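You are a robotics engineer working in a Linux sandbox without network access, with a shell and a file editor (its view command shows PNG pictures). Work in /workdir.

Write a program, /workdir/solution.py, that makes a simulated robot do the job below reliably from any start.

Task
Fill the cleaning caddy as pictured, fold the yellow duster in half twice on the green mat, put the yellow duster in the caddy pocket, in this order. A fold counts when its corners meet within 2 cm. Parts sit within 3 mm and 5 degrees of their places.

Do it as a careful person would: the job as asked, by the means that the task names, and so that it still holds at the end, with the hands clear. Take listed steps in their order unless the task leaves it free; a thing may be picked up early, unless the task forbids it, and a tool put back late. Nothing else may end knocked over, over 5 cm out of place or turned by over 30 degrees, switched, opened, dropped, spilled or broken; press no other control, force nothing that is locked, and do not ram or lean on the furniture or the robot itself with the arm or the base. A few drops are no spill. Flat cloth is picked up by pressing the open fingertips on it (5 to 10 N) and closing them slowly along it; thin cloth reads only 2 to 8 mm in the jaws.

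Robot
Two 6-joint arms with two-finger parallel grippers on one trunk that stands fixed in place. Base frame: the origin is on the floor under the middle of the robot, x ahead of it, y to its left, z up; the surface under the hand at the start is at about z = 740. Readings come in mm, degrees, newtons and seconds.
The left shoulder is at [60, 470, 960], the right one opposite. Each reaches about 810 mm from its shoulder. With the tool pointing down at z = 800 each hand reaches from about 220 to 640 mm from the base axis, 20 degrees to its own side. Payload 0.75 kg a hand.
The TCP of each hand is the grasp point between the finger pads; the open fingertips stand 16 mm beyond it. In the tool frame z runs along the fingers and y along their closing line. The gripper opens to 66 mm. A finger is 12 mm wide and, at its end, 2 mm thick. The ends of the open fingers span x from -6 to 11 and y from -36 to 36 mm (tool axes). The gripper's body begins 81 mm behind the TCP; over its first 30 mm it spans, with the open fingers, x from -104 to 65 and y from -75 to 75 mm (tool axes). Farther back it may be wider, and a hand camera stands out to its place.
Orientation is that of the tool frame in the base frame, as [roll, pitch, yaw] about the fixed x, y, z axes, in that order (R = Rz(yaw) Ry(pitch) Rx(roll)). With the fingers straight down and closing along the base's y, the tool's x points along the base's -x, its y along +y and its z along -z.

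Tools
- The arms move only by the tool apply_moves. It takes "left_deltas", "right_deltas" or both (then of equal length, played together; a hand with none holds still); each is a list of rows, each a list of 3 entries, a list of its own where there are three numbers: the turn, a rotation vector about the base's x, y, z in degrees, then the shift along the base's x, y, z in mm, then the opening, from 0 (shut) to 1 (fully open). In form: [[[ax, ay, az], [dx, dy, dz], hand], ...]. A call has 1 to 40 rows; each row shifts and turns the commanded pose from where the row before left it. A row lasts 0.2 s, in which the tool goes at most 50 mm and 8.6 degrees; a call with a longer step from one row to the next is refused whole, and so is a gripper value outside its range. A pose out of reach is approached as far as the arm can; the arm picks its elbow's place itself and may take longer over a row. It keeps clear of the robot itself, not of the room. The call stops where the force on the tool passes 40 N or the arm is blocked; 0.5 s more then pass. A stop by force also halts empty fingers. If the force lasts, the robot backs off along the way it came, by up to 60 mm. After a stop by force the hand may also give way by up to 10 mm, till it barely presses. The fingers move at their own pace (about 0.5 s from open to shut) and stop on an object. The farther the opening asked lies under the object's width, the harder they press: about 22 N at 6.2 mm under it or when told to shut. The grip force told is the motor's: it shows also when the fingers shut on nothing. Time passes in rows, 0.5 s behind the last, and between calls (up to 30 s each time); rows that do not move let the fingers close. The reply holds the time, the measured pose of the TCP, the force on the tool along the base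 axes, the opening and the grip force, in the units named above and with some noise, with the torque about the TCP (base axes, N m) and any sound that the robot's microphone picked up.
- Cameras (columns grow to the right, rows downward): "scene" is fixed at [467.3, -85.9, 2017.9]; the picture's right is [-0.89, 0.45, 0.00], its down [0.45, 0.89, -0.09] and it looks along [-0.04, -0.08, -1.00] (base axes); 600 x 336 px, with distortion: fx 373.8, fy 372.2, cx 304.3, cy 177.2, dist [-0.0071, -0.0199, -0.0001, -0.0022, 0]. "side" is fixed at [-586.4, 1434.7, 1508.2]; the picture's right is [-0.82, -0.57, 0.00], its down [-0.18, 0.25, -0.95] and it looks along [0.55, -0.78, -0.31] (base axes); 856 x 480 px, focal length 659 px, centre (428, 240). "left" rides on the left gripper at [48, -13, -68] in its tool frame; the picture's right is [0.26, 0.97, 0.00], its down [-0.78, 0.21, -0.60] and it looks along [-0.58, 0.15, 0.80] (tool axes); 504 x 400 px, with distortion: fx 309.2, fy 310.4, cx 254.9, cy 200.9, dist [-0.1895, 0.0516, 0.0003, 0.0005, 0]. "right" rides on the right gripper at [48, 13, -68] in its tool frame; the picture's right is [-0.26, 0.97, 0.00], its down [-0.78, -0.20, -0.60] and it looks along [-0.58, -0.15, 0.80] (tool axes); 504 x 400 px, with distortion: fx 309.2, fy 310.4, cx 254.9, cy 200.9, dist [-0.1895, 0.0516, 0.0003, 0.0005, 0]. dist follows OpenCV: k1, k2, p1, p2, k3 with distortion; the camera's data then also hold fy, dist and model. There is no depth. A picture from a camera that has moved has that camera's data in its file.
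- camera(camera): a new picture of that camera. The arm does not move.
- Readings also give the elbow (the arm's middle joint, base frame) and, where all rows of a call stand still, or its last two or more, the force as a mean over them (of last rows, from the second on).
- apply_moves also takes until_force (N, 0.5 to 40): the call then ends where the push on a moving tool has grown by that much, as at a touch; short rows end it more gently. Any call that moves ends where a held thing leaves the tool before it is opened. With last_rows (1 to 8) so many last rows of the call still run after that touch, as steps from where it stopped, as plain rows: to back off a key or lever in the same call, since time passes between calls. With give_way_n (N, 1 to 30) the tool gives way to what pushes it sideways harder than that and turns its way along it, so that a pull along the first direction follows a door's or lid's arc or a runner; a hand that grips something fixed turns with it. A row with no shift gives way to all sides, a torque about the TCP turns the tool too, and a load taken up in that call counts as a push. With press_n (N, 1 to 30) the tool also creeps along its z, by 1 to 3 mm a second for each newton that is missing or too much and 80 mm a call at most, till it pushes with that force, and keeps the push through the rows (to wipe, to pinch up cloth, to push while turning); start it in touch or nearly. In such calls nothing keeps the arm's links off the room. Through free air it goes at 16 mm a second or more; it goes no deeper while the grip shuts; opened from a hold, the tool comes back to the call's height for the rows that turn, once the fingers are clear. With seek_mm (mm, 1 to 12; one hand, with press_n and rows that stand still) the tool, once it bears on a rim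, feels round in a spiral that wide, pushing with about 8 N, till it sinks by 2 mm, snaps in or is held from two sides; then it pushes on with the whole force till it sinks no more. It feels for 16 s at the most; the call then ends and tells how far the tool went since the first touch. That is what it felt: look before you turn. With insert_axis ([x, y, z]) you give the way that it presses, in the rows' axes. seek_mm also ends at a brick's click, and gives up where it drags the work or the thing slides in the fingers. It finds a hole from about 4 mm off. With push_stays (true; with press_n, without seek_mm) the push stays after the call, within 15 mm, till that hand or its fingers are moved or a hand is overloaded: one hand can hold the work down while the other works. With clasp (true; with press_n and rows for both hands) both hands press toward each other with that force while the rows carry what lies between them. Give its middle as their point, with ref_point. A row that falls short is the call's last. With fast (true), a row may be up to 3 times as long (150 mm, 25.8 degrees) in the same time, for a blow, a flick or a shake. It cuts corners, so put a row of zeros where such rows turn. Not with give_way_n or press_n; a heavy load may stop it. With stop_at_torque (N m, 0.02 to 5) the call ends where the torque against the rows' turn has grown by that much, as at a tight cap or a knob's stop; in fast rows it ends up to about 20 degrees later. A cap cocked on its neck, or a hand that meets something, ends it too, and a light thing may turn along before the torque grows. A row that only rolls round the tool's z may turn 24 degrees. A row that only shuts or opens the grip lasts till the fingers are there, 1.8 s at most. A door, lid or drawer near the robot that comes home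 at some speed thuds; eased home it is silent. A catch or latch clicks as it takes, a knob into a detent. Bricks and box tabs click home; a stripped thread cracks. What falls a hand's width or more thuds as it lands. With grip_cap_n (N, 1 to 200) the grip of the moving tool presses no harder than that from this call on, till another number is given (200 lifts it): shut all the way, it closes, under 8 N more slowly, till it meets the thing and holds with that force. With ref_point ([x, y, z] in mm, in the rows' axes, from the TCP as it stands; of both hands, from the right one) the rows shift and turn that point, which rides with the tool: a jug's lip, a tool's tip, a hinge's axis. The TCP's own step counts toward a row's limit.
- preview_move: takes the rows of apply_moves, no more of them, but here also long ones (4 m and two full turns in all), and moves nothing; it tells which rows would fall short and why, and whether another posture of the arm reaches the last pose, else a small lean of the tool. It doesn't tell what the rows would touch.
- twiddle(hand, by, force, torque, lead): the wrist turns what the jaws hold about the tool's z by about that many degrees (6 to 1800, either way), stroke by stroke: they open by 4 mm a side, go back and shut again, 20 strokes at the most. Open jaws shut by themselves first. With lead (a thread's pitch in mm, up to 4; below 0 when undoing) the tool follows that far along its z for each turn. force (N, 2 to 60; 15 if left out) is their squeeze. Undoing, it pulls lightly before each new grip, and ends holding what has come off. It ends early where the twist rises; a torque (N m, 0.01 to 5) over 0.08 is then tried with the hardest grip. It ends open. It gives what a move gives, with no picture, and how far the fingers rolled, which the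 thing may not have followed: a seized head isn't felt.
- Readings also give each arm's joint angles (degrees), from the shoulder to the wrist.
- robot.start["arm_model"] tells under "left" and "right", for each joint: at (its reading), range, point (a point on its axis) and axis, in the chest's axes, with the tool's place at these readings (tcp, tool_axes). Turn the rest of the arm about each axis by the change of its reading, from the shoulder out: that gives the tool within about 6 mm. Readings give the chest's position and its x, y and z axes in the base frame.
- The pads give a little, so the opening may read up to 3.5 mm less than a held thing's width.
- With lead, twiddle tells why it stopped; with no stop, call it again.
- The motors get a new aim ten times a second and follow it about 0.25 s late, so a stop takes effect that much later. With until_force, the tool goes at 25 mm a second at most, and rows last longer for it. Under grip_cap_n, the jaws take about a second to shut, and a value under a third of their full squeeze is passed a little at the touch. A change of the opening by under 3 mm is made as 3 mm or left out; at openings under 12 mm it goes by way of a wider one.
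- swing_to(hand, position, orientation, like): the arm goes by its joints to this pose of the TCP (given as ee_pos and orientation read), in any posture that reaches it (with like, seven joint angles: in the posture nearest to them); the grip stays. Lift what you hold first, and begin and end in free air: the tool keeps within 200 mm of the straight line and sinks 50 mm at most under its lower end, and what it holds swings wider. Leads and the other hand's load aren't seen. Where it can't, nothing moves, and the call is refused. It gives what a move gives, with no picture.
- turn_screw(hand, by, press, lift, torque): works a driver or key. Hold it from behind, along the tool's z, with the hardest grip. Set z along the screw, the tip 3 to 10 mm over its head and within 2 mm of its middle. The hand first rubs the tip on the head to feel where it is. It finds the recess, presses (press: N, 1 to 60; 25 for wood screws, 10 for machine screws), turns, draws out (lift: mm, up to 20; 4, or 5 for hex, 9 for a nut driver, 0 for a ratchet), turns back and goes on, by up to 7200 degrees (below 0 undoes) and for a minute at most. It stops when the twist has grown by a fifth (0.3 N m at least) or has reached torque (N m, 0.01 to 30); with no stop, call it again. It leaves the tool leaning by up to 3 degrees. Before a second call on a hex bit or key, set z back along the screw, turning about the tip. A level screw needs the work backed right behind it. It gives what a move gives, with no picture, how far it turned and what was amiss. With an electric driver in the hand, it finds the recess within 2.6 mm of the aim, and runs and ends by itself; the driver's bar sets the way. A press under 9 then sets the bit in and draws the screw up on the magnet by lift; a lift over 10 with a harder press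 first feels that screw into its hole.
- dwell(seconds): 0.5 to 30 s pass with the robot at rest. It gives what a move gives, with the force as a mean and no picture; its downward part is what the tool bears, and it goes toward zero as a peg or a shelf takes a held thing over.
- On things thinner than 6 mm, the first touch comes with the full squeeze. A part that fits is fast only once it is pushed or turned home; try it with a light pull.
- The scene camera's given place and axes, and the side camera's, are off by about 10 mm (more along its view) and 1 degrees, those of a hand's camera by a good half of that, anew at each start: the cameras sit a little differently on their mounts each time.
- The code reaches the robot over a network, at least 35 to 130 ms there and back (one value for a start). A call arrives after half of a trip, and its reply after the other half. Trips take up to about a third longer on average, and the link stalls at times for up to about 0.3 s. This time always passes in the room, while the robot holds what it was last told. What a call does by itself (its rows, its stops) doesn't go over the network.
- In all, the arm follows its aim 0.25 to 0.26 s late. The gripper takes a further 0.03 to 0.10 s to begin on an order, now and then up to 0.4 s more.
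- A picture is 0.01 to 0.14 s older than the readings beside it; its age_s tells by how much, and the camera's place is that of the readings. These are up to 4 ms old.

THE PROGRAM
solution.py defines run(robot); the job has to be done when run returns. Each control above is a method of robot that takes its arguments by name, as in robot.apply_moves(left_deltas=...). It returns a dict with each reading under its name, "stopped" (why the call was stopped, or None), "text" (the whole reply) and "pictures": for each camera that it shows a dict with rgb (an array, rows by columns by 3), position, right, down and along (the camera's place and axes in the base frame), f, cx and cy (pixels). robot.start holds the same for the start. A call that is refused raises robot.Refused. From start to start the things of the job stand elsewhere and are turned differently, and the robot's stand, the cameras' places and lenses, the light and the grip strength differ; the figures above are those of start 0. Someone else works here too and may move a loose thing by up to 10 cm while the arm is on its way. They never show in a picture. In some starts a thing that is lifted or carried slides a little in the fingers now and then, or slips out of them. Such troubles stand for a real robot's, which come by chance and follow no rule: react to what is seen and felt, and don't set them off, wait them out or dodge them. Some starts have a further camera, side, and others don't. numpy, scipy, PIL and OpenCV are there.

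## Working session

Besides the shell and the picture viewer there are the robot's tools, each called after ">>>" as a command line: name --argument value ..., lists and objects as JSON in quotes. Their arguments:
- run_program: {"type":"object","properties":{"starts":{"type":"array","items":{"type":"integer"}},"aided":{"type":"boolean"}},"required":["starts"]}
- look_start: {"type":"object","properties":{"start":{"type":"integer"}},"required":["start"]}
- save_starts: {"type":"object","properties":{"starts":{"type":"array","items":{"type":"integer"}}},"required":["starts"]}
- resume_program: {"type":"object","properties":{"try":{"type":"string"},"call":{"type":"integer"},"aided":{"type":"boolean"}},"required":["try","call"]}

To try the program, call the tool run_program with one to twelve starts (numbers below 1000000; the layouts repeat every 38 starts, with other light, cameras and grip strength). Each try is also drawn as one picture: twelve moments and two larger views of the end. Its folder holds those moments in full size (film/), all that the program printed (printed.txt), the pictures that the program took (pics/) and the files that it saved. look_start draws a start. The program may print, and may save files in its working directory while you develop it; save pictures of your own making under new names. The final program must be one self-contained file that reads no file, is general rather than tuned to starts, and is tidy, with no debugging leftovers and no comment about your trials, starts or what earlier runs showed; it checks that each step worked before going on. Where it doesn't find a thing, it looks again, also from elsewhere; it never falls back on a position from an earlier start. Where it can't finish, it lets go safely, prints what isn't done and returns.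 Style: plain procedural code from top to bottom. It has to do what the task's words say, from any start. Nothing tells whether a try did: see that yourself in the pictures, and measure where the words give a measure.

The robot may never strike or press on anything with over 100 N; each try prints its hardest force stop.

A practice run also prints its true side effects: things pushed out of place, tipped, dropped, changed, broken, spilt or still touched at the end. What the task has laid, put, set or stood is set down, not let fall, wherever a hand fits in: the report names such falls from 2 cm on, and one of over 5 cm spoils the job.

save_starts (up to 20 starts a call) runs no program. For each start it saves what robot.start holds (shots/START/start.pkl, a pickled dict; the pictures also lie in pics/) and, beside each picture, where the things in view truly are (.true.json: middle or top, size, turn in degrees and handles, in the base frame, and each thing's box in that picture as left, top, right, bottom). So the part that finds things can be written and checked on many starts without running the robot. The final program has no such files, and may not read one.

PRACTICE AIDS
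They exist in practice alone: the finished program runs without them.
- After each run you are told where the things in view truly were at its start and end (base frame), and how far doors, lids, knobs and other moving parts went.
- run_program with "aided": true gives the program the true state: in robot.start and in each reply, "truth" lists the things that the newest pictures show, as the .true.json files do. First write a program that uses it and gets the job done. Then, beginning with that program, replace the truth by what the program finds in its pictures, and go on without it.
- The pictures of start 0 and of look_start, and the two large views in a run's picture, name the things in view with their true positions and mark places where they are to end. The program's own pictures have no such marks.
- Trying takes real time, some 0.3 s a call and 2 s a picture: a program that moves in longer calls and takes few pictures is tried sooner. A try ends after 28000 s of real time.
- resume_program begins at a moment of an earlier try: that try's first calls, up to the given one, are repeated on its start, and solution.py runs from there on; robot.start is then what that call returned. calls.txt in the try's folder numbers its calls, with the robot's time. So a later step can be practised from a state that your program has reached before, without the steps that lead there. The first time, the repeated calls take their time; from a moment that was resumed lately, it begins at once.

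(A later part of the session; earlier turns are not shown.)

```bash
cd /workdir && cat src/p4_parts.py src/p5_caddy.py
```

```text
# ---------------------------------------------------------------- the parts, and finding them

# A colour is the middle and the tolerance of log(red / green), log(blue / green) and log(brightness).
COLOURS = {'red': ((1.2, -.25, -.2), (.35, .25, .7)), 'blue': ((-.33, .57, -.4), (.25, .27, .7)),
           'teal': ((-.92, -.12, -.35), (.3, .14, .7)), 'green': ((-.66, -.78, -.55), (.3, .22, .6)),
           'purple': ((.6, .58, -.45), (.27, .32, .7)), 'orange': ((.68, -1.08, .05), (.22, .32, .55)),
           'brown': ((.52, -.68, -.55), (.13, .18, .4)), 'bristle': ((.25, -.28, -.95), (.14, .17, .4)),
           'black': ((.05, -.02, -1.55), (.22, .25, .5)), 'white': ((.07, -.12, .05), (.11, .15, .55))}

# In the leaflet's order. A round part has a profile of (height, radius, colour from there up), a box a size.
# Its place is in the caddy's frame, and hold gives the heights at which to grip it.
PARTS = {
    'key polish bottle': {'place': (-19, 145.5), 'foot': (20, 20), 'hold': (42, 54), 'width': 40, 'profile': [
        (0, 19, 'white'), (3.7, 20.1, 'blue'), (65.5, 20.3, 'white'), (71.6, 20, 'white'), (74.4, 16.5, 'white'),
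        (79.7, 10.9, 'blue'), (95.7, 10.9, None)]},
    'contact spray can': {'place': (-72, 145.5), 'foot': (17.5, 17.5), 'hold': (44, 70, 97), 'width': 35, 'profile': [
        (0, 17.7, 'red'), (79.3, 17.9, None), (104.8, 17.4, None)]},
    'key brush': {'place': (76, 145.5), 'foot': (12, 12), 'hold': (74, 80), 'width': 27, 'profile': [
        (0, 11.9, 'brown'), (42, 11.9, 'brown'), (45.6, 10.1, None), (59.4, 9.7, 'bristle'), (86.2, 13.6, 'bristle'),
        (91.9, 8, None)]},
    'swab tube': {'place': (31, 145.5), 'foot': (15, 15), 'hold': (42, 59, 76), 'width': 30, 'profile': [
        (0, 15.3, 'teal'), (84.7, 15, None)]},
    'fader grease pot': {'place': (-16, 87.5), 'foot': (21.5, 21.5), 'hold': (22, 38, 42), 'width': 43, 'profile': [
        (0, 21.8, 'purple'), (45.3, 21.6, None)]},
    'head cleaner bottle': {'place': (-74, 89.5), 'foot': (13.5, 13.5), 'hold': (24, 38, 42), 'width': 27, 'profile': [
        (0, 12.1, 'white'), (5, 13.6, 'green'), (40.1, 13.7, 'white'), (45.8, 13.5, 'white'), (50.3, 11.5, 'white'),
        (54.5, 7.9, 'green'), (69.9, 7.8, None)]},
    'dust blower': {'place': (56, 89.5), 'foot': (17.5, 17.5), 'hold': (42, 48), 'width': 44, 'soft': True, 'profile': [
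        (0, 17.1, 'black'), (20.3, 17.5, 'black'), (31.5, 21.2, 'black'), (45, 22, 'black'), (55.6, 21.2, 'black'),
        (63.4, 14.7, 'black'), (73.4, 6.1, 'white'), (107.9, 2.1, None)]},
    'screen wipes pack': {'place': (60, 40.5), 'foot': (25, 10), 'hold': (28, 40, 52), 'width': 20, 'size': (50, 20, 60),
                          'colour': 'orange'},
    'cleaning cassette box': {'place': (-40, 39.5), 'foot': (51, 7), 'hold': (30, 42, 58), 'width': 14, 'size': (102, 14, 66),
                              'colour': 'white'},
}


def height_of(part):
    return part['size'][2] if 'size' in part else part['profile'][-1][0]


def part_solids(name, p, R):
    """A part with the middle of its foot at p, as boxes and cylinders."""
    part = PARTS[name]
    if 'size' in part:
        return [solid(p + R[:, 2] * part['size'][2] / 2, np.array(part['size']) / 2, R)]
    return [solid(p + R[:, 2] * (low[0] + high[0]) / 2, [max(low[1], high[1]), np.inf, (high[0] - low[0]) / 2], R, True)
            for low, high in zip(part['profile'], part['profile'][1:])]


def depth_in(part, points):
    """Roughly how deep points in a part's own frame lie inside it."""
    z = points[..., 2]
    if 'size' in part:
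        sideways = np.min(np.array(part['size'][:2]) / 2 - np.abs(points[..., :2]), -1)
    else:
        heights, radii, _ = zip(*part['profile'])
        sideways = np.interp(z, heights, radii) - norm(points[..., :2])
    return np.minimum(sideways, np.minimum(z, height_of(part) - z))


def ring(radius, z, count):
    angles = np.arange(count) * 2 * np.pi / count
    out = np.c_[np.cos(angles), np.sin(angles), 0 * angles]
    return out * radius + UP * z, np.cross(UP, out)


def segment(a, b, spacing):
    a, b = np.array(a, float), np.array(b, float)
    count = max(1, int(norm(b - a) / spacing))
    return a + (b - a) * (np.arange(count)[:, None] + .5) / count, np.tile(unit(b - a), (count, 1))


def rectangle(x, y, z, half, spacing):
    corners = [(x + a * half[0], y + b * half[1], z) for a, b in ((-1, -1), (1, -1), (1, 1), (-1, 1))]
    return [segment(corners[i - 1], corners[i], spacing) for i in range(4)]


def joined(edges):
    return np.concatenate([e[0] for e in edges]), np.concatenate([e[1] for e in edges])


def part_edges(part, eye):
    """Points on the edges that a part shows to an eye, and the edges' directions there, all in its own frame."""
    if 'size' in part:
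        half, height = np.array(part['size'][:2]) / 2, part['size'][2]
        edges = rectangle(0, 0, 0, half, 4) + rectangle(0, 0, height, half, 3)
        edges += [segment([*half * (a, b), 0], [*half * (a, b), height], 3) for a in (-1, 1) for b in (-1, 1)]
    else:
        profile = part['profile']
        edges = [ring(r, z, int(2 * r) + 4) for i, (z, r, colour) in enumerate(profile)
                 if i in (0, len(profile) - 1) or colour != profile[i - 1][2]]
        for (z0, r0, _), (z1, r1, _) in zip(profile, profile[1:]):
            grazing = (r0 + (r1 - r0) / (z1 - z0) * (eye[2] - z0)) / norm(eye[:2])
            for side in (-1, 1) if abs(grazing) < 1 else ():
                out = rot_z(heading(eye) + side * np.degrees(np.arccos(grazing)))[:, 0]
                edges.append(segment(out * r0 + UP * z0, out * r1 + UP * z1, 3))
    points, along = joined(edges)
    sight = points[:, None] + unit(eye - points)[:, None] * np.arange(1.5, 80, 2.5)[:, None]
    shown = depth_in(part, sight).max(1) < .15
    return points[shown], along[shown]


def part_patches(part, eye):
    """Points on a part that face an eye, their colours, and points just beside it, all in its own frame."""
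    height = height_of(part)
    if 'size' in part:
        size = np.array(part['size'])
        points = box_points([-.85, -.7, .1], [.85, .7, .92], .55) * size * [.5, .5, 1]
        colours = [part['colour']] * len(points)
    else:
        points, colours, last = [], [], None
        for (z0, r0, colour), (z1, r1, _) in zip(part['profile'], part['profile'][1:]):
            last = colour
            for t in (np.arange(max(1, (z1 - z0) // 10)) + .5) / max(1, (z1 - z0) // 10) if colour else ():
                for angle in (-50, 0, 50):
                    points.append(rot_z(heading(eye) + angle) @ [r0 + (r1 - r0) * t, 0, z0 + (z1 - z0) * t])
                    colours.append(colour)
        top = ring(.6 * part['profile'][-1][1], height, 5)[0] if last and eye[2] > height else []
        points, colours = np.reshape(points + list(top), (-1, 3)), colours + [last] * len(top)
        sight = points[:, None] + unit(eye - points)[:, None] * np.arange(2, 80, 3)[:, None]
        shown = depth_in(part, sight).max(1) < .3
        points, colours = points[shown], [c for c, s in zip(colours, shown) if s]
    rim, along = (a[::3] for a in part_edges(part, eye))
    towards = unit(eye - rim)
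    beside = np.concatenate([rim + side * 5 * unit(np.cross(along, towards)) for side in (-1, 1)])
    sight = beside[:, None] + unit(eye - beside)[:, None] * np.arange(-110, 110, 3)[:, None]
    return points, colours, beside[depth_in(part, sight).max(1) < -2.5]


def unhidden(view):
    """1 where a picture shows the room, 0 where it shows the camera's own fingers."""
    if 'open' not in view:
        height, width = view['rgb'].shape[:2]
        view['open'] = np.ones((height, width), np.float32)
        if view['camera'] in HANDS:
            pixels = ground((1.5, 1.5), (width, height), 4, 0).transpose(1, 0, 2)[..., :2]
            mount = view['mount']
            directions = rays(view, pixels) @ mount[1].T
            free, gap = np.ones(len(directions), bool), view['gap'] / 2
            for side in (-1, 1):
                planes = np.array([[0, 0, 1, 18.5], [-1, 0, .29, 9], [1, 0, .33, 15],
                                   [0, -side, 0, 1 - gap], [0, side, .3, gap + 8.5]])
                rate, room = directions @ planes[:, :3].T, planes[:, 3] - planes[:, :3] @ mount[0]
                crossing = room / np.where(np.abs(rate) < 1e-9, 1e-9, rate)
                free &= np.where(rate < 0, crossing, 0).max(1) > np.where(rate >= 0, crossing, 1e9).min(1)
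            small = cv2.erode(free.reshape(pixels.shape[:2]).astype(np.float32), np.ones((3, 3)))
            view['open'] = cv2.resize(small, (width, height))
    return view['open']


def likeness(view, colour):
    """How well each pixel of a picture matches a colour, from 0 to 1."""
    if colour not in view:
        rgb = view['rgb'] + 6
        features = np.log(np.dstack([rgb[..., 0] / rgb[..., 1], rgb[..., 2] / rgb[..., 1], rgb.max(-1) / 156]))
        middle, tolerance = COLOURS[colour]
        view[colour] = (unhidden(view) / (1 + norm((features - middle) / tolerance / 1.25) ** 4)).astype(np.float32)
    return view[colour]


def part_score(name, views, places, R):
    """How well pictures show a part turned by R at each of these places: about 0 for not at all, 1 for perfectly."""
    total, weight = np.zeros(len(places)), np.zeros(len(places))
    for view in views:
        points, colours, beside = part_patches(PARTS[name], (view['p'] - places.mean(0)) @ R)
        if not len(points) or not len(beside):
            continue
        pixels = project(view, places[:, None] + points @ R.T)
        around = project(view, places[:, None] + beside @ R.T)
        seen = sample(unhidden(view), pixels).mean(1)
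        for colour in set(colours):
            mine = np.array(colours) == colour
            total += sample(likeness(view, colour), pixels[:, mine]).sum(1) / len(points)
            total -= seen * mine.mean() * sample(likeness(view, colour), around).mean(1)
        weight += seen
    return total / (weight + .3)


def part_points(name):
    """Points all over a part, in its own frame."""
    part = PARTS[name]
    if 'size' in part:
        return box_points([-.5, -.5, 0], [.5, .5, 1], .25) * part['size']
    heights, radii, _ = zip(*part['profile'])
    return np.concatenate([ring(np.interp(z, heights, radii), z, 12)[0] for z in np.linspace(0, heights[-1], 8)])


def lift_of(name, R):
    """How high the middle of a part's foot is when the part, turned by R, rests on the ground."""
    return -np.min(part_points(name) @ R[2])


def standing_turns(name):
    return [rot_z(angle) for angle in (range(0, 180, 10) if 'size' in PARTS[name] else [0])]


def lying_turns(name):
    sides = (0, 90) if 'size' in PARTS[name] else [0]
    return [rot_z(angle) @ rot_y(90) @ rot_z(side) for side in sides for angle in range(0, 360, 15)]


def search_part(name, views, grid, turns):
    """The score and pose of the best match for a part whose middle is over one of these points on the ground."""
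    part, best = PARTS[name], (0, None, None)
    colour = part.get('colour') or next(c for _, _, c in part['profile'] if c != 'white')
    for R in turns:
        places = grid + UP * lift_of(name, R) - R[:, 2] * [1, 1, 0] * height_of(part) / 2
        core = places + R[:, 2] * min(30, .6 * height_of(part))
        hint = sum(sample(cv2.blur(likeness(view, colour), (5, 5)), project(view, core)) for view in views)
        likely = np.flatnonzero(hint > max(.1, .35 * hint.max()))
        cells = np.floor(places[likely, :2] / 80) @ [1, 1000]
        for cell in np.unique(cells):
            group = places[likely[cells == cell]]
            scores = part_score(name, views, group, R)
            if scores.max() > best[0]:
                best = (scores.max(), group[scores.argmax()], R)
    return best


def measure_edges(view, points, along, reach, solids):
    """For points on a thing's edges: the pixel of the nearest clear edge, the normal there, and if there is one."""
    pixels = project(view, points)
    normals = unit(project(view, points + .3 * along) - pixels)[:, ::-1] * [1, -1]
    across = np.arange(-reach - 1.5, reach + 1.51, .5)
    lines = pixels[:, None] + normals[:, None] * across[:, None]
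    colours = np.sqrt(sample(view['rgb'], lines))
    contrast, across = norm(colours[:, 4:] - colours[:, :-4]), across[2:-2]
    peak = np.argmax(contrast * (1 - .4 * (across / (reach + .5)) ** 2), 1)
    inner = np.clip(peak, 1, len(across) - 2)
    before, top, after = (contrast[np.arange(len(points)), inner + i] for i in (-1, 0, 1))
    offset = across[inner] + np.clip(.25 * (before - after) / np.minimum(before - 2 * top + after, -1e-6), -.6, .6)
    sight = points[:, None] + unit(view['p'] - points)[:, None] * np.arange(6, 170, 7)[:, None]
    visible = (sample(unhidden(view), lines).min(1) > .9) & (distance_to(solids, sight).min(1) > 3)
    return pixels + normals * offset[:, None], normals, visible & (peak == inner) & (top > .35), visible


def fit_pose(views, edges_for, p, R, spread, reaches, solids=()):
    """Move a pose until a thing's edges lie on the pictures' edges.

    The spread says how far it may shift along, and turn about, the base's axes. Also gives the number of
    points that are in sight and the share of them that found their edge.
    """
    x, spread = np.zeros(6), np.maximum(spread, 1e-3)
    for reach in reaches:
        now, turned, found, in_sight = p + x[:3], turn(x[3:]) @ R, [], 0
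        for view in views:
            points, along = edges_for((view['p'] - now) @ turned)
            pixels, normals, good, visible = measure_edges(view, now + points @ turned.T, along @ turned.T, reach, solids)
            found.append((view, points[good], pixels[good], normals[good]))
            in_sight += visible.sum()

        def misfit(x):
            return np.concatenate([np.sum((project(view, p + x[:3] + points @ (turn(x[3:]) @ R).T) - pixels) * normals, 1)
                                   for view, points, pixels, normals in found])

        for tolerance in (reach / 2, reach / 3, reach / 4):
            x = refine(misfit, x, np.zeros(6), spread, tolerance, 1.5)
    return p + x[:3], turn(x[3:]) @ R, in_sight, np.sum(np.abs(misfit(x)) < 1.2) / max(in_sight, 1)


def fit_part(name, views, p, R, solids, spread, reaches=(12, 8, 5, 3, 2)):
    return fit_pose(views, lambda eye: part_edges(PARTS[name], eye), p, R, np.array(spread, float), reaches, solids)


# ---------------------------------------------------------------- the caddy and its leaflet

# The caddy's frame has its origin in the middle of its top, and y runs from the pocket to the holes.
CADDY_HALF, CADDY_HEIGHT, HOLE_DEPTH, HOLE_PLAY = np.array([100., 173.5]), 26., 20., .75
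POCKET, POCKET_HALF = np.array([0., -73.5, -HOLE_DEPTH]), 94.


def hole_half(part):
    return HOLE_PLAY + np.array(part['foot'])


def seat(caddy, name):
    """The pose of a part that stands in its hole."""
    return caddy[0] + caddy[1] @ [*PARTS[name]['place'], -HOLE_DEPTH], caddy[1]


def caddy_solids(caddy):
    p, R = caddy
    return [solid(p + R @ [x, y, -13], [dx, dy, 13], R)
            for x, y, dx, dy in ((0, 97, 100, 76.5), (-97, 0, 3, 173.5), (97, 0, 3, 173.5), (0, -170.5, 100, 3))]


def caddy_edges(eye, filled):
    """The rims of the empty holes, the colour tags, and those sides of the top whose flank an eye doesn't see."""
    edges = [edge for edge in rectangle(0, 0, 0, CADDY_HALF, 8) if np.cross(edge[1][0], UP) @ (eye - edge[0][0]) < 0]
    for name, part in PARTS.items():
        (x, y), half = part['place'], hole_half(part)
        edges += rectangle(x, y - half[1] - 4.5, 0, (7.1, 2.6), 3.5)
        if name not in filled and 'size' in part:
            edges += rectangle(x, y, 0, half, 5)
        elif name not in filled:
            points, along = ring(half[0], 0, 24)
            edges.append((points + [x, y, 0], along))
    return joined(edges)


def search_caddy(view, filled):
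    """The score, up to 1, and the pose of what looks most like the caddy: dark wood with darker holes and a word."""
    grid = ground((100, -950), (1000, 250), 5., TABLE + CADDY_HEIGHT)
    pixels = project(view, grid)
    seen, rgb = sample(unhidden(view), pixels), sample(view['rgb'], pixels)
    light = np.log(rgb.sum(-1) + 30)
    nearby = cv2.GaussianBlur(seen * light, (0, 0), 8) / (cv2.GaussianBlur(seen, (0, 0), 8) + 1e-6)
    light = np.where(seen > .9, light, nearby)
    wooden = np.clip(cv2.blur(seen * (rgb[..., 0] > 1.35 * rgb[..., 2]) * ~is_duster(rgb), (40, 40)) * 1.5, 0, 1)
    around = ground((-220, -220), (221, 221), 5., 0)
    best = (0, None)
    for angle in range(0, 360, 5):
        local = (around @ rot_z(angle))[..., :2]
        outside = np.max(np.abs(local) - CADDY_HALF, -1)
        word = np.max(np.abs(local - POCKET[:2]) - [56, 10], -1)
        contrasts = [((outside > 5) & (outside < 22), (outside > -16) & (outside < 0), .4),
                     (word < 0, (word > 10) & (word < 30), .3)]
        holes = [norm(local - part['place']) - hole_half(part)[0]
                 for name, part in PARTS.items() if name not in filled and 'profile' in part]
        if len(holes) > 2:
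            holes = np.min(holes, 0)
            contrasts.append(((holes > 2) & (holes < 8), holes < 0, .3))
        scores = [np.tanh(cv2.filter2D(light, -1, np.float32(bright / bright.sum() - dark / dark.sum())) / full)
                  for bright, dark, full in contrasts]
        score = wooden * (np.mean(scores, 0) + np.min(scores, 0)) / 2
        if score.max() > best[0]:
            best = (score.max(), (grid[np.unravel_index(score.argmax(), score.shape)], rot_z(angle)))
    return best


def fit_caddy(views, caddy, filled, solids=(), spread=(10, 10, 1, .2, .2, 3), reaches=(10, 7, 5, 3, 2)):
    return fit_pose(views, lambda eye: caddy_edges(eye, filled), *caddy, np.array(spread, float), reaches, solids)


def behind_mat(mat):
    """Roughly the pose of the middle of the leaflet's foot."""
    return at_height(mat, TABLE) + rot_z(mat[2]) @ [187, 0, 0], rot_z(mat[2])


def fit_leaflet(views, leaflet):
    corners = [(0, -210, 7), (0, 210, 7), (149, 210, 265), (149, -210, 265)]
    edges = joined([segment(corners[i - 1], corners[i], 8) for i in range(4)])
    return fit_pose(views, lambda eye: edges, *leaflet, np.array([6, 15, 0, 0, 0, 1.5]), (18, 12, 8, 4, 2))[:2]
```

```bash
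cd /workdir && cat src/p6_plan.py src/p7_find.py
```

```text
# ---------------------------------------------------------------- choosing how to hold a part

PAD = np.array([2.5, 0., 0.])
ROOM_TO_GRIP, ROOM_TO_LET_GO, SOFT_SQUEEZE = 18., 8., 8.
CLOTH_TOP, CLOTH_COST = MAT_TOP + 2, 1.5


def obstacles(bot, but=None):
    parts = [s for name, where in bot['parts'].items() if name != but for s in part_solids(name, *where)]
    return furniture(bot) + caddy_solids(bot['caddy']) + parts


def grips_on(name):
    """Ways to hold a part: the tool's pose in the part's frame, the width between the pads, and a cost."""
    part, found = PARTS[name], []
    sides = [(0, part['width'], [0])]
    if 'size' in part:
        sides = [(0, part['size'][1], np.linspace(-1, 1, 3) * (part['size'][0] / 2 - 17))]
        sides += [(90, part['size'][0], [0])] if part['size'][0] < FULL_OPENING - 10 else []
    for towards, width, offsets in sides:
        for tilt in (-30, -15, 0, 10, 20, 30, 40, 50, 58, 64, 90):
            for height in part['hold']:
                for offset in list(offsets) + [min(offsets) - 5, min(offsets) - 10] * (tilt > 45):
                    R = tool_frame(towards, tilt)
                    p = np.array([offset, 0, height]) - R @ PAD
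                    if distance_to(part_solids(name, np.zeros(3), np.eye(3)), p + BODY['right'] @ R.T).min() > 7:
                        cost = (tilt / 35) ** 2 + (tilt < 0) + height / 80 + abs(offset) / 20 + max(0, min(offsets) - offset) / 4 + towards / 90
                        found.append({'at': (p, R), 'width': width, 'cost': cost})
    return sorted(found, key=lambda grip: grip['cost'])


def spins_of(name):
    """The turns about its own axis that leave a part as it is."""
    return [(np.zeros(3), rot_z(angle)) for angle in range(0, 360, 180 if 'size' in PARTS[name] else 15)]


def strain(hand, p, R):
    """A cost for the posture at a pose and just above it; infinite where the arm can't take them."""
    room = min(joint_room(hand, p, R), joint_room(hand, p + 30 * UP, R) + 2)
    if room < 2:
        return np.inf
    q = inverse(hand, p, R)
    return 8 / room + (q[3] / 70) ** 2 + (q[5] / 170) ** 2


def crowding(hand, p, R, gap, solids):
    """A cost for how near the hand passes to things on its way straight down to a pose."""
    points = np.concatenate([finger_points(gap), BODY[hand]]) @ R.T
    near = [s for s in solids if distance_to([s], p) < 280]
    free = distance_to(near, np.array([raised(hand, p, R, p[2] + rise)[0] + points for rise in (0, 25, 55)])).min()
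    return np.inf if free < 1.5 else 8 / min(free, 20) - .4


def best_reach(hand, name, where, grip, room, solids):
    """The lowest cost of holding a part at this pose with this grip, and the tool's pose for that."""
    poses = [compose(compose(where, spin), grip['at']) for spin in spins_of(name)]
    best = (np.inf, None)
    for cost, i in sorted((strain(hand, *candidate), i) for i, candidate in enumerate(poses)):
        if cost >= best[0]:
            break
        cost += crowding(hand, *poses[i], min(grip['width'] + room, FULL_OPENING), solids)
        if cost < best[0]:
            best = (cost, poses[i])
    return best


def plan_carry(bot, hand, name, start, ends):
    """The cheapest way for a hand to carry a part to one of these (cost, pose) ends: cost, grip, tool's pose, end."""
    solids, best = obstacles(bot, name), (np.inf, None, None, None)
    for grip in grips_on(name):
        if grip['cost'] >= best[0]:
            break
        cost, tool = best_reach(hand, name, start, grip, ROOM_TO_GRIP, solids)
        for extra, end in ends:
            so_far = grip['cost'] + cost + extra
            if so_far < best[0]:
                total = so_far + best_reach(hand, name, end, grip, ROOM_TO_LET_GO, solids)[0]
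                if total < best[0]:
                    best = (total, grip, tool, end)
    return best


def find_ground(bot, view):
    """Points between the arms, each with its height and the radius of the even surface around it."""
    grid = ground(bot['mat'][:2] - [215, 400], bot['mat'][:2] + [180, 400], 4., MAT_TOP)
    rgb, radius = sample(view['rgb'], project(view, grid)), np.zeros(grid.shape[:2])
    on_mat = np.max(np.abs((grid - at_height(bot['mat'], 0)) @ rot_z(bot['mat'][2]))[..., :2] - MAT_HALF, -1) < 0
    cloth = cv2.morphologyEx(np.uint8(is_duster(rgb)), cv2.MORPH_CLOSE, np.ones((7, 7))) > 0
    for z, even in ((TABLE, ~on_mat & ~cloth), (MAT_TOP, on_mat & ~cloth), (CLOTH_TOP, cloth)):
        grid[even, 2] = z
        radius += 4 * cv2.distanceTransform(np.pad(np.uint8(even), 1), cv2.DIST_L2, 5)[1:-1, 1:-1]
    bot['ground'] = grid[::3, ::3].reshape(-1, 3), radius[::3, ::3].ravel()


def meeting_places(bot, name, lying):
    """Free poses for a part within both arms' reach, each with the cost of taking it on from there to its hole."""
    part, (points, radius) = PARTS[name], bot['ground']
    size = height_of(part) / 2 if lying else max(part['foot'])
    free = distance_to(obstacles(bot, name)[1:], points + 20 * UP) - size
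    far = np.max([norm((points - SHOULDER[hand])[:, :2]) for hand in HANDS], 0)
    rank = np.where((radius > size + 7) & (free > 35), np.maximum(far, 570) - np.minimum(free, 90), np.inf)
    rank += CLOTH_COST * 50 * (points[:, 2] > MAT_TOP)
    ends = []
    while len(ends) < 8 and np.isfinite(rank.min()):
        p = points[rank.argmin()]
        rank[norm(points - p) < 45] = np.inf
        for angle in (0, 45, 90, 135) if 'size' in part or lying else [0]:
            R = rot_z(angle + 150) @ rot_y(90) @ rot_z(90) if lying else rot_z(angle)
            where = (p + UP * lift_of(name, R) - R[:, 2] * [1, 1, 0] * height_of(part) / 2, R)
            cost = plan_carry(bot, 'right', name, where, [(0, seat(bot['caddy'], name))])[0]
            ends.append((min(cost, 30) + CLOTH_COST * (p[2] > MAT_TOP), where))
    return sorted(ends, key=lambda end: end[0])


# ---------------------------------------------------------------- looking for things

def middle_of(name, where):
    return where[0] + where[1][:, 2] * height_of(PARTS[name]) / 2


def is_standing(where):
    return where[1][2, 2] > .7


def other_parts(bot, name):
    return [s for other, where in bot['parts'].items() if other != name for s in part_solids(other, *where)]


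def travel(bot, hand, goal, solids, gap=None, rest=0):
    """Take a hand to a pose by a free way, set its opening on the way, and let it rest for some rows."""
    path = route(bot, hand, *goal, solids)
    follow(bot, {hand: path + path[-1:] * rest}, None if gap is None else {hand: [min(gap / FULL_OPENING, 1)]})


def make_way(bot, hand, solids):
    """Park the other hand, unless it is parked."""
    other = HANDS[hand == 'left']
    if norm(pose(bot, other)[0] - parking_pose(other)[0]) > 50:
        park(bot, [other], solids)


def inspect(bot, hand, target, R, distance, solids, blockers=()):
    """A picture of a target, with the tool turned about like R, from a pose that is safe and has it in sight."""
    options = sorted((abs(lean) / 15 + abs(swing) / 25 + 6 * (farther - 1), lean, swing, farther)
                     for lean in range(-48, 49, 12) for swing in range(-60, 61, 20) for farther in (1, 1.2, 1.45, 1.8))
    best = (-np.inf, None)
    for _, lean, swing, farther in options:
        p, turned = viewpoint(hand, target, distance * farther, rot_z(swing) @ R @ rot_y(lean))
        eye = p + turned @ CAMERA_AT[hand]
        if joint_room(hand, p, turned) > 3 and unit(eye - target)[2] > .55:
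            sight = np.linspace(target - 15 * UP, eye, 20)[2:]
            free = clearance(hand, p, turned, FULL_OPENING, solids)
            merit = min(free, distance_to(blockers, sight).min() + 5) if free > 10 else -np.inf
            best = max(best, (merit, (p, turned)), key=lambda option: option[0])
            if merit > 20:
                break
    if best[1] is None:
        raise Trouble('there is no place to look from')
    make_way(bot, hand, solids)
    travel(bot, hand, best[1], solids, gap=FULL_OPENING, rest=2)
    return look(bot, hand)


def facing(hand, target, tilt=0., roll=0.):
    return tool_frame(heading(target - SHOULDER[hand]), tilt, roll)


def on_ground(bot, points):
    """These points at the height of what lies under them: the table, the mat, the duster or the caddy."""
    known = bot['ground'][0]
    distance, nearest = cKDTree(known[:, :2]).query(points[:, :2])
    z = np.where(distance < 15, known[nearest, 2], TABLE)
    local = ((points - bot['caddy'][0]) @ bot['caddy'][1])[:, :2]
    z[np.all(np.abs(local) < CADDY_HALF, 1)] = TABLE + CADDY_HEIGHT
    z[np.all(np.abs(local - POCKET[:2]) < POCKET_HALF, 1)] = TABLE + CADDY_HEIGHT + POCKET[2]
    return np.c_[points[:, :2], z]


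def pin_down(bot, name, views, where):
    """How well pictures bear out a part at rest near a rough pose, from 0 to 1, and its exact pose."""
    p, R = where
    p = at_height(p, on_ground(bot, middle_of(name, where)[None])[0, 2] + lift_of(name, R))
    spread = [8, 8, .5, .7, .7, 10 * ('size' in PARTS[name])] if is_standing(where) else [8, 8, 1.5, 2, 2, 10]
    p, R, in_sight, share = fit_part(name, views, p, R, other_parts(bot, name), spread)
    score = part_score(name, views, p[None], R)[0]
    say('   pin', name, p, 'n %d share %.2f score %.2f' % (in_sight, share, score), truth_off(bot, name, middle_of(name, (p, R))))  # DEV
    return share * (in_sight > 20 and score > .15), (p, R)


def seek_part(bot, name, views, low, high, turns):
    """Search pictures for a part in an area, and note its pose if it is there."""
    score, p, R = search_part(name, views, on_ground(bot, ground(low, high, 5., 0).reshape(-1, 3)), turns)
    share, where = pin_down(bot, name, views, (p, R)) if score > .15 else (0, None)
    if share > .55:
        bot['parts'][name] = where
    return share > .55


def survey(bot):
    """Look over the left part of the table, from more and more places, until all parts are found."""
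    solids, views = unexplored(bot), []
    low, high = bot['mat'][:2] + [-260, -200], bot['mat'][:2] + [400, 660]
    for spots in (((-110, 400), (-110, 230), (30, 270), (190, 300), (170, 420), (20, 420)),
                  ((240, 280), (50, 150), (-100, 60), (50, 530))):
        for spot in spots:
            target = at_height(bot['mat'][:2] + spot, TABLE + 40)
            views.append(inspect(bot, 'left', target, facing('left', target), 330, solids))
        for name in PARTS:
            if name not in bot['parts']:
                seek_part(bot, name, views, low, high, standing_turns(name))
        if len(bot['parts']) == len(PARTS):
            return


def find_again(bot, name):
    """Look for a part, standing or lying, all over the table, beginning where it was last."""
    last = bot['last seen'].get(name, bot['mat'] + [0, 300, 0])
    spots = ground((330, -720), (700, 560), 140., TABLE + 20).reshape(-1, 3)
    spots = [at_height(last, TABLE + 20)] + sorted(spots, key=lambda spot: norm((spot - last)[:2]))
    solids = obstacles(bot) + unexplored(bot)
    for spot in spots:
        hand = HANDS[int(spot[1] < -40)]
        try:
            views = [inspect(bot, hand, spot, facing(hand, spot, 0, roll), 300, solids) for roll in (-40, 40)]
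        except Trouble:
            continue
        for turns in (standing_turns(name) + lying_turns(name), standing_turns(name)):
            if seek_part(bot, name, views, spot[:2] - 150, spot[:2] + 150, turns):
                return
    raise Trouble(f'the {name} cannot be found')


def note_caddy(bot, caddy):
    bot['caddy'] = caddy
    bot['parts'].update({name: seat(caddy, name) for name in bot['filled']})


def find_caddy(bot):
    """Find the caddy in the scene camera's picture, and with an empty right hand take a closer look."""
    park(bot, HANDS, unexplored(bot))
    scene = look(bot, 'scene')
    score, caddy = search_caddy(scene, bot['filled'])
    if score < .3:
        raise Trouble('the caddy cannot be found')
    caddy = fit_caddy([scene], caddy, bot['filled'], reaches=(3, 2))[:2]
    say('caddy score %.2f' % score, caddy[0], truth_off(bot, 'cleaning caddy', caddy[0]))  # DEV
    if not bot['right']['holds']:
        target = caddy[0] + caddy[1] @ [0, 95, 0]
        views = [inspect(bot, 'right', target, facing('right', target, 10, roll), 250, unexplored(bot)) for roll in (-50, 50)]
        blockers = [s for name in bot['filled'] for s in part_solids(name, *seat(caddy, name))]
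        *caddy, in_sight, share = fit_caddy(views, caddy, bot['filled'], blockers)
        say('caddy', caddy[0], in_sight, share, truth_off(bot, 'cleaning caddy', caddy[0]))  # DEV
    note_caddy(bot, tuple(caddy))


def check_caddy(bot, view):
    """Update the caddy's pose from the right hand's picture; false if that shows the caddy to be elsewhere."""
    name, best = bot['right']['holds'], (0, None)
    blockers = other_parts(bot, name) + (part_solids(name, *compose(pose(bot, 'right'), bot['right']['held'])) if name else [])
    for reaches in ((6, 4, 3, 2), (16, 11, 7, 4, 3, 2)):
        p, R, in_sight, share = fit_caddy([view], bot['caddy'], bot['filled'], blockers, (3, 3, .7, .1, .1, .7), reaches)
        say('   caddy', p - bot['caddy'][0], 'n %d share %.2f' % (in_sight, share))  # DEV
        if in_sight < 25:
            return True
        best = max(best, (share, (p, R)), key=lambda fit: fit[0])
        if share > .8:
            break
    if best[0] > .55:
        note_caddy(bot, best[1])
    return best[0] > .55


def get_bearings(bot):
    """Calibrate the arms and the cameras, and find the mat, the leaflet, the caddy and the parts."""
    bot.update({'leaflet': behind_mat(np.array([400., 0, 0])), 'parts': {}, 'filled': [], 'last seen': {}})
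    park(bot, HANDS, unexplored(bot))
    TAG[0] = 'scene'  # DEV
    scene = look(bot, 'scene')
    bot['mat'] = find_mat([scene])
    bot['leaflet'], views = behind_mat(bot['mat']), []
    TAG[0] = 'mat'  # DEV
    for hand in HANDS:
        target = at_height(bot['mat'], MAT_TOP) + [-30, -SENSE[hand] * 50, 0]
        for p, R in most_varied(hand, viewpoints(hand, target, (300, 460), unexplored(bot), .75), 10):
            views.append(look_from(bot, hand, p, R, unexplored(bot)))
        park(bot, [hand], unexplored(bot))
    balance_colours(bot, views + [scene])
    misfit = calibrate(bot, views, bot['mat'])
    align_scene_camera(bot, scene)
    find_ground(bot, scene)
    bot['leaflet'] = fit_leaflet(views + [scene], fit_leaflet([scene], behind_mat(bot['mat'])))
    say('cal %.2f' % np.median(misfit), bot['mat'], 'leaflet', bot['leaflet'][0])  # DEV
    TAG[0] = 'caddy'  # DEV
    find_caddy(bot)
    TAG[0] = 'survey'  # DEV
    survey(bot)
```

```bash
cd /workdir && cat src/p8_handle.py
```

```text
# ---------------------------------------------------------------- handling the parts

def above(bot, hand, tool, gap):
    """The nearest pose over this one at which the hand and its load are well clear of everything."""
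    for rise in range(30, 200, 15):
        higher = raised(hand, *tool, tool[0][2] + rise)
        if clearance(hand, *higher, gap, obstacles(bot), bot[hand]['load']) > 22:
            break
    return higher


def withdraw(bot, hand):
    """Lift a hand, gently and straight up at first."""
    here = pose(bot, hand)
    first, last = raised(hand, *here, here[0][2] + 24), above(bot, hand, here, bot[hand]['gap'])
    follow(bot, {hand: line(hand, here, first, 6) + line(hand, first, last, 16) + [inverse(hand, *last)] * 2})


def note_hold(bot, hand, name, held):
    """Note a part's pose in the hand; its load includes room for the part to slide down."""
    points = held[0] + part_points(name) @ held[1].T
    bot[hand].update(holds=name, held=held, load=np.concatenate([points, points - 12 * pose(bot, hand)[1][2]]))


def note_release(bot, hand):
    bot['last seen'][bot[hand]['holds']] = pose(bot, hand)[0]
    bot[hand].update(holds=None, load=())


def is_gripping(arm):
    return arm['gap'] > max(arm['width'] - 22, 4) and arm['squeeze'] > 2


def fit_hold(name, views, held, sunk=0.):
    """How well pictures bear out a part in the hand, from 0 to 1, and its pose there.

    It can slide between the pads and swing about them. A soft part is flattened, and so much of its foot is hidden.
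    """
    part, centre, views = PARTS[name], invert(held)[0], [in_tool_frame(view) for view in views]
    flattening = (1 - (views[0]['gap'] + 2) / part['width']) * ('soft' in part)

    def edges_for(eye):
        points, along = part_edges(part, eye + centre)
        points[:, 1] *= 1 - flattening * (2 * norm(points[:, :2]) / part['width']) ** 3
        shown = points[:, 2] >= sunk - .1
        return points[shown] - centre, along[shown]

    best = (0, held)
    guesses = [(0, 0), (0, -5), (0, 5)] + [(slide, swing) for swing in (0, -10, 10, -20, 20, -32, 32)
                                           for slide in (0, -6, 6, -13, -20)]
    for count, (slide, swing) in enumerate(guesses):
        R = rot_y(swing) @ held[1]
        p, R, _, share = fit_pose(views, edges_for, R[:, 2] * slide, R, np.array([3, 2, 3, 1, 4, 1]), (16, 11, 7, 4, 2))
        foot = p - R @ centre
        best = max(best, (share - min(.004 * norm(foot - held[0]), .08), (foot, R)), key=lambda fit: fit[0])
        if best[0] > (.85 if count < 2 else .7):
            break
    return best


def in_tool_frame(view):
    return {**view, 'p': view['mount'][0], 'R': view['mount'][1], 'open': np.ones(view['rgb'].shape[:2], np.float32)}


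def check_hold(bot, hand, views, sunk=0.):
    """Update how the part sits in the hand: from all these pictures if they agree, else from the last."""
    arm = bot[hand]
    if not is_gripping(arm):
        raise Trouble(f'the {arm["holds"]} is not in the hand')
    share, held = fit_hold(arm['holds'], views[-1:], arm['held'], sunk)
    if len(views) > 1:
        joint = fit_hold(arm['holds'], views, arm['held'], sunk)
        share, held = joint if joint[0] > share - .08 else (share, held)
    say('   held', arm['holds'], 'gap %.1f' % arm['gap'], held[0] - arm['held'][0], turn_of(held[1] @ arm['held'][1].T), 'share %.2f' % share)  # DEV
    if share > .45:
        note_hold(bot, hand, arm['holds'], held)


def centred(name, held):
    """A part's pose once the pads have pushed it into the middle and squared it up with themselves."""
    p, R = held
    axis = unit(R[:, 2] * [1, 0, 1])
    across = np.array([0., 1., 0.])
    square = np.c_[np.cross(across, axis), across, axis]
    turns = [square @ rot_z(angle) for angle in (0, 90, 180, 270)]
    R_new = max(turns, key=lambda t: np.trace(t.T @ R)) if 'size' in PARTS[name] else square
    height = -p @ R[:, 2]
    return (p + R[:, 2] * height) * [1, 0, 1] - axis * height, R_new


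def look_closely(bot, hand, name, R):
    """Bring a part's pose up to date from a near picture; it may have been moved a little, or be gone."""
    old = bot['parts'][name]
    middle = middle_of(name, old)
    view = inspect(bot, hand, middle, R, 175, obstacles(bot), other_parts(bot, name))
    share, bot['parts'][name] = pin_down(bot, name, [view], old)
    if share < .7 and not seek_part(bot, name, [view], middle[:2] - 130, middle[:2] + 130,
                                    standing_turns(name) if is_standing(old) else lying_turns(name)) and share < .5:
        bot['last seen'][name] = middle
        del bot['parts'][name]
    if name not in bot['parts'] or norm(middle_of(name, bot['parts'][name]) - middle) > 25:
        raise Trouble(f'the {name} is not where it was')


def pick_up(bot, hand, name, grip, tool):
    """Take a part with this grip, from about this pose of the tool."""
    TAG[0] = 'pick ' + name  # DEV
    look_closely(bot, hand, name, tool[1])
    tool = best_reach(hand, name, bot['parts'][name], grip, ROOM_TO_GRIP, obstacles(bot, name))[1]
    if tool is None:
        raise Trouble(f'the {name} has to be taken in another way')
    gap = min(grip['width'] + ROOM_TO_GRIP, FULL_OPENING)
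    travel(bot, hand, above(bot, hand, tool, gap), obstacles(bot), gap=gap)
    near = raised(hand, *tool, tool[0][2] + 24)
    follow(bot, {hand: line(hand, pose(bot, hand), near, 16) + line(hand, near, tool, 6)})
    say('   first', pose(bot, hand)[0] - tool[0])  # DEV
    settle(bot, hand, *tool, 3)
    say('   grip', hand, name, 'tilt %.0f' % np.degrees(np.arccos(-tool[1][2, 2])), grip['at'][0], 'off', pose(bot, hand)[0] - tool[0])  # DEV
    set_grip(bot, hand, grip['width'] - 2, 3)
    set_grip(bot, hand, grip['width'] - SOFT_SQUEEZE if 'soft' in PARTS[name] else 0, 2)
    bot[hand]['width'] = grip['width']
    note_hold(bot, hand, name, centred(name, compose(invert(pose(bot, hand)), bot['parts'].pop(name))))
    if not is_gripping(bot[hand]):
        raise Trouble(f'the fingers missed the {name}')
    withdraw(bot, hand)


def tool_for(bot, hand, where):
    """The tool's best pose for having the held part at a pose, or None."""
    grip = {'at': invert(bot[hand]['held']), 'width': bot[hand]['width']}
    return best_reach(hand, bot[hand]['holds'], (where[0] + 4 * UP, where[1]), grip, ROOM_TO_LET_GO, obstacles(bot))[1]


def aligned(bot, hand, where):
    """The tool's pose, turned as little as can be, for having the held part at a pose."""
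    M = where[1].T @ pose(bot, hand)[1] @ bot[hand]['held'][1]
    angle = np.degrees(np.arctan2(M[1, 0] - M[0, 1], M[0, 0] + M[1, 1]))
    spin = rot_z(180 * np.round(angle / 180) if 'size' in PARTS[bot[hand]['holds']] else angle)
    return compose((where[0], where[1] @ spin), invert(bot[hand]['held']))


def carry_over(bot, hand, where):
    """Carry the held part to well above a pose, and see that it still sits fit to go there; gives the picture."""
    for _ in range(3):
        tool = tool_for(bot, hand, where)
        if tool is None:
            break
        travel(bot, hand, above(bot, hand, tool, bot[hand]['gap']), obstacles(bot), rest=2)
        view = look(bot, hand)
        check_hold(bot, hand, [view])
        p, R = aligned(bot, hand, (where[0] + 4 * UP, where[1]))
        cost = strain(hand, p, R) + crowding(hand, p, R, bot[hand]['gap'] + ROOM_TO_LET_GO, obstacles(bot))
        if norm((p - tool[0])[:2]) < 12 and cost < np.inf:
            return view
    raise Trouble(f'the {bot[hand]["holds"]} cannot be put there as it is held')


def hover(bot, hand, where, height):
    """Lower the held part to some height over a pose, and take a picture there."""
    path = line(hand, pose(bot, hand), aligned(bot, hand, (where[0] + height * UP, where[1])), 10)
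    follow(bot, {hand: path + path[-1:] * 2})
    return look(bot, hand)


def let_go(bot, hand, where, room):
    arm, name = bot[hand], bot[hand]['holds']
    note_release(bot, hand)
    bot['parts'][name] = where
    arm['grip'] = (arm['gap'] - 3) / FULL_OPENING
    set_grip(bot, hand, room + (arm['width'] if 'soft' in PARTS[name] else arm['gap'] + 1), 3)
    withdraw(bot, hand)


def set_down(bot, hand, where):
    TAG[0] = 'set ' + bot[hand]['holds']  # DEV
    views = [carry_over(bot, hand, where), hover(bot, hand, where, 18)]
    check_hold(bot, hand, views)
    p, R = aligned(bot, hand, where)
    follow(bot, {hand: line(hand, pose(bot, hand), (p + 6 * UP, R), 5) + line(hand, (p + 6 * UP, R), (p - UP, R), 2)})
    say('   set', where[0], 'off', pose(bot, hand)[0] - p, bot[hand]['force'])  # DEV
    let_go(bot, hand, where, ROOM_TO_GRIP)


def way_in(bot, rim):
    """Poses of the right tool that ease its part into a hole, from an upright pose at the rim.

    It comes down leaning, with the low edge of its foot well inside the hole, slides on till that edge
    meets the wall, and straightens up.
    """
    arm, best = bot['right'], (-np.inf, None)
    part, solids = PARTS[arm['holds']], other_parts(bot, arm['holds'])
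    points = arm['held'][0] + part_points(arm['holds']) @ arm['held'][1].T
    slope = np.degrees(np.arcsin(np.minimum(2.3 / np.array(part['foot']), .19)))
    for angle in range(45, 360, 90) if 'size' in part else range(0, 360, 30):
        side = rot_z(angle)[:2, 0] * (np.sqrt(2) if 'size' in part else 1)
        lean, way = rim[1][:, :2] @ (side * slope), rim[1][:, :2] @ side
        poses = [compose((rim[0] + way * ahead + UP * up, turn(np.cross(UP, lean) * share) @ rim[1]), invert(arm['held']))
                 for share, ahead, up in ((1, -2, 8), (1, -2, 1), (1, 1, -3), (.4, .4, -6), (0, 0, -9))]
        free = min(clearance('right', *tool, arm['gap'], solids, points) for tool in poses[:3])
        merit = min(free, 10) + min(joint_room('right', *poses[0]), 6) + abs(unit(way) @ poses[-1][1][:, 0])
        best = max(best, (merit, poses), key=lambda option: option[0])
    return best[1]


def enter(bot, offset):
    """Try to get the right hand's part down into its hole, aiming off by an offset; tells whether it went in."""
    arm, home = bot['right'], seat(bot['caddy'], bot['right']['holds'])
    p, R = aligned(bot, 'right', home)
    over, *below = way_in(bot, compose((p + HOLE_DEPTH * UP + offset, R), arm['held']))
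    move(bot, 'right', *over, 4)
    bias = (pose(bot, 'right')[0] - over[0]) * [.4, .4, 0]
    log = [pose(bot, 'right')[0] - over[0]]  # DEV
    for goal, turned in below:
        move(bot, 'right', goal - bias, turned, 1.5)
        log.append(np.r_[pose(bot, 'right')[0] - goal, arm['force'][2]])  # DEV
        if pose(bot, 'right')[0][2] - goal[2] + arm['force'][2] / 4 > 3.6:
            say('   STUCK', offset[:2], *log)  # DEV
            return False
    say('   IN', offset[:2], *log)  # DEV
    fingertips = np.min(finger_points(arm['gap']) @ R[2])
    move(bot, 'right', at_height((p + offset + pose(bot, 'right')[0]) / 2, max(p[2] - 1, home[0][2] + HOLE_DEPTH + 1 - fingertips)), R, 3)
    say('   down', pose(bot, 'right')[0] - p, arm['force'])  # DEV
    check_hold(bot, 'right', [look(bot, 'right')], HOLE_DEPTH + 3)
    return is_seated(compose(pose(bot, 'right'), arm['held']), home, 7)


def is_seated(where, home, within):
    say('   seated?', where[0] - home[0], 'tilt %.1f' % np.degrees(np.arccos(min(1, where[1][:, 2] @ home[1][:, 2]))))  # DEV
    return norm(where[0] - home[0]) < within and where[1][:, 2] @ home[1][:, 2] > np.cos(np.radians(within))


def is_in_its_hole(bot, name):
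    """Look at a part's hole, if need be from two more sides."""
    home, blockers = seat(bot['caddy'], name), other_parts(bot, name) + caddy_solids(bot['caddy'])
    target = middle_of(name, home) + 15 * UP
    for roll in (None, -50, 50):
        view = look(bot, 'right') if roll is None else inspect(
            bot, 'right', target, facing('right', target, 0, roll), 190, obstacles(bot), other_parts(bot, name))
        p, R, in_sight, share = fit_part(name, [view], *home, blockers, [2, 2, 2, 1, 1, 1], (10, 7, 4, 2))
        say('   check', name, 'n %d share %.2f' % (in_sight, share))  # DEV
        if in_sight > 20 and share > .55 and is_seated((p, R), home, 6):
            return True
    return False


def insert(bot):
    """Put the right hand's part into its hole, with new pictures for each try."""
    name = bot['right']['holds']
    TAG[0] = 'insert ' + name  # DEV
    for attempt in range(8):
        views = [carry_over(bot, 'right', seat(bot['caddy'], name))]
        if not check_caddy(bot, views[0]) and attempt % 3 == 0 or attempt == 4:
            find_caddy(bot)
            continue
        views.append(hover(bot, 'right', seat(bot['caddy'], name), HOLE_DEPTH + 13))
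        check_hold(bot, 'right', views)
        check_caddy(bot, views[1])
        if enter(bot, rot_z(137 * attempt)[:, 0] * 1.5 * (attempt > 1)):
            let_go(bot, 'right', seat(bot['caddy'], name), ROOM_TO_LET_GO)
            say('   END', name, truth_of(name))  # DEV
            if not is_in_its_hole(bot, name):
                del bot['parts'][name]
                raise Trouble(f'the {name} is not in its hole')
            bot['filled'].append(name)
            return
        withdraw(bot, 'right')
    raise Trouble(f'the {name} does not go into its hole')


def advance(bot, name):
    """Take a part to its hole, or if the right hand can't do that well, to a place from which it can."""
    if name not in bot['parts']:
        find_again(bot, name)
    start = bot['parts'][name]
    cost, grip, tool, _ = plan_carry(bot, 'right', name, start, [(0, seat(bot['caddy'], name))])
    hand, end = 'right', None
    for lying in (False, True):
        if cost > (1e3 if lying else 5):
            ends = meeting_places(bot, name, lying)
            for carrier in HANDS:
                plan = plan_carry(bot, carrier, name, start, ends)
                if plan[0] + 1 < cost:
                    hand, (cost, grip, tool, end) = carrier, plan
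    if grip is None:
        raise Trouble(f'there is no way to take the {name}')
    pick_up(bot, hand, name, grip, tool)
    if end is None:
        insert(bot)
    else:
        set_down(bot, hand, end)


def put_aside(bot, hand):
    """Set a part down on a free place: upright if its hold allows, else lying."""
    for lying in (False, True):
        for _, where in meeting_places(bot, bot[hand]['holds'], lying):
            if tool_for(bot, hand, where):
                make_way(bot, hand, obstacles(bot))
                return set_down(bot, hand, where)
    raise Trouble(f'there is no place for the {bot[hand]["holds"]}')


def empty_hands(bot):
    """After a mishap: lift the hands clear, and set down what they still hold."""
    for hand in HANDS:
        if bot[hand]['holds'] and not is_gripping(bot[hand]):
            note_release(bot, hand)
        if not bot[hand]['holds']:
            set_grip(bot, hand, bot[hand]['gap'] + ROOM_TO_LET_GO)
        if clearance(hand, *pose(bot, hand), bot[hand]['gap'], obstacles(bot) + unexplored(bot), bot[hand]['load']) < 10:
            withdraw(bot, hand)
        if bot[hand]['holds']:
            put_aside(bot, hand)


def stow(bot, name):
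    """Get a part into its hole, whatever mishaps there are on the way; tells whether that worked."""
    say('==', name)  # DEV
    mishap = False
    for _ in range(12):
        try:
            if mishap:
                empty_hands(bot)
            advance(bot, name)
            mishap = False
        except Trouble as trouble:
            print(f'{trouble}; trying again')
            say('TROUBLE', trouble)  # DEV
            mishap = True
        if name in bot['filled']:
            return True
    return False
```

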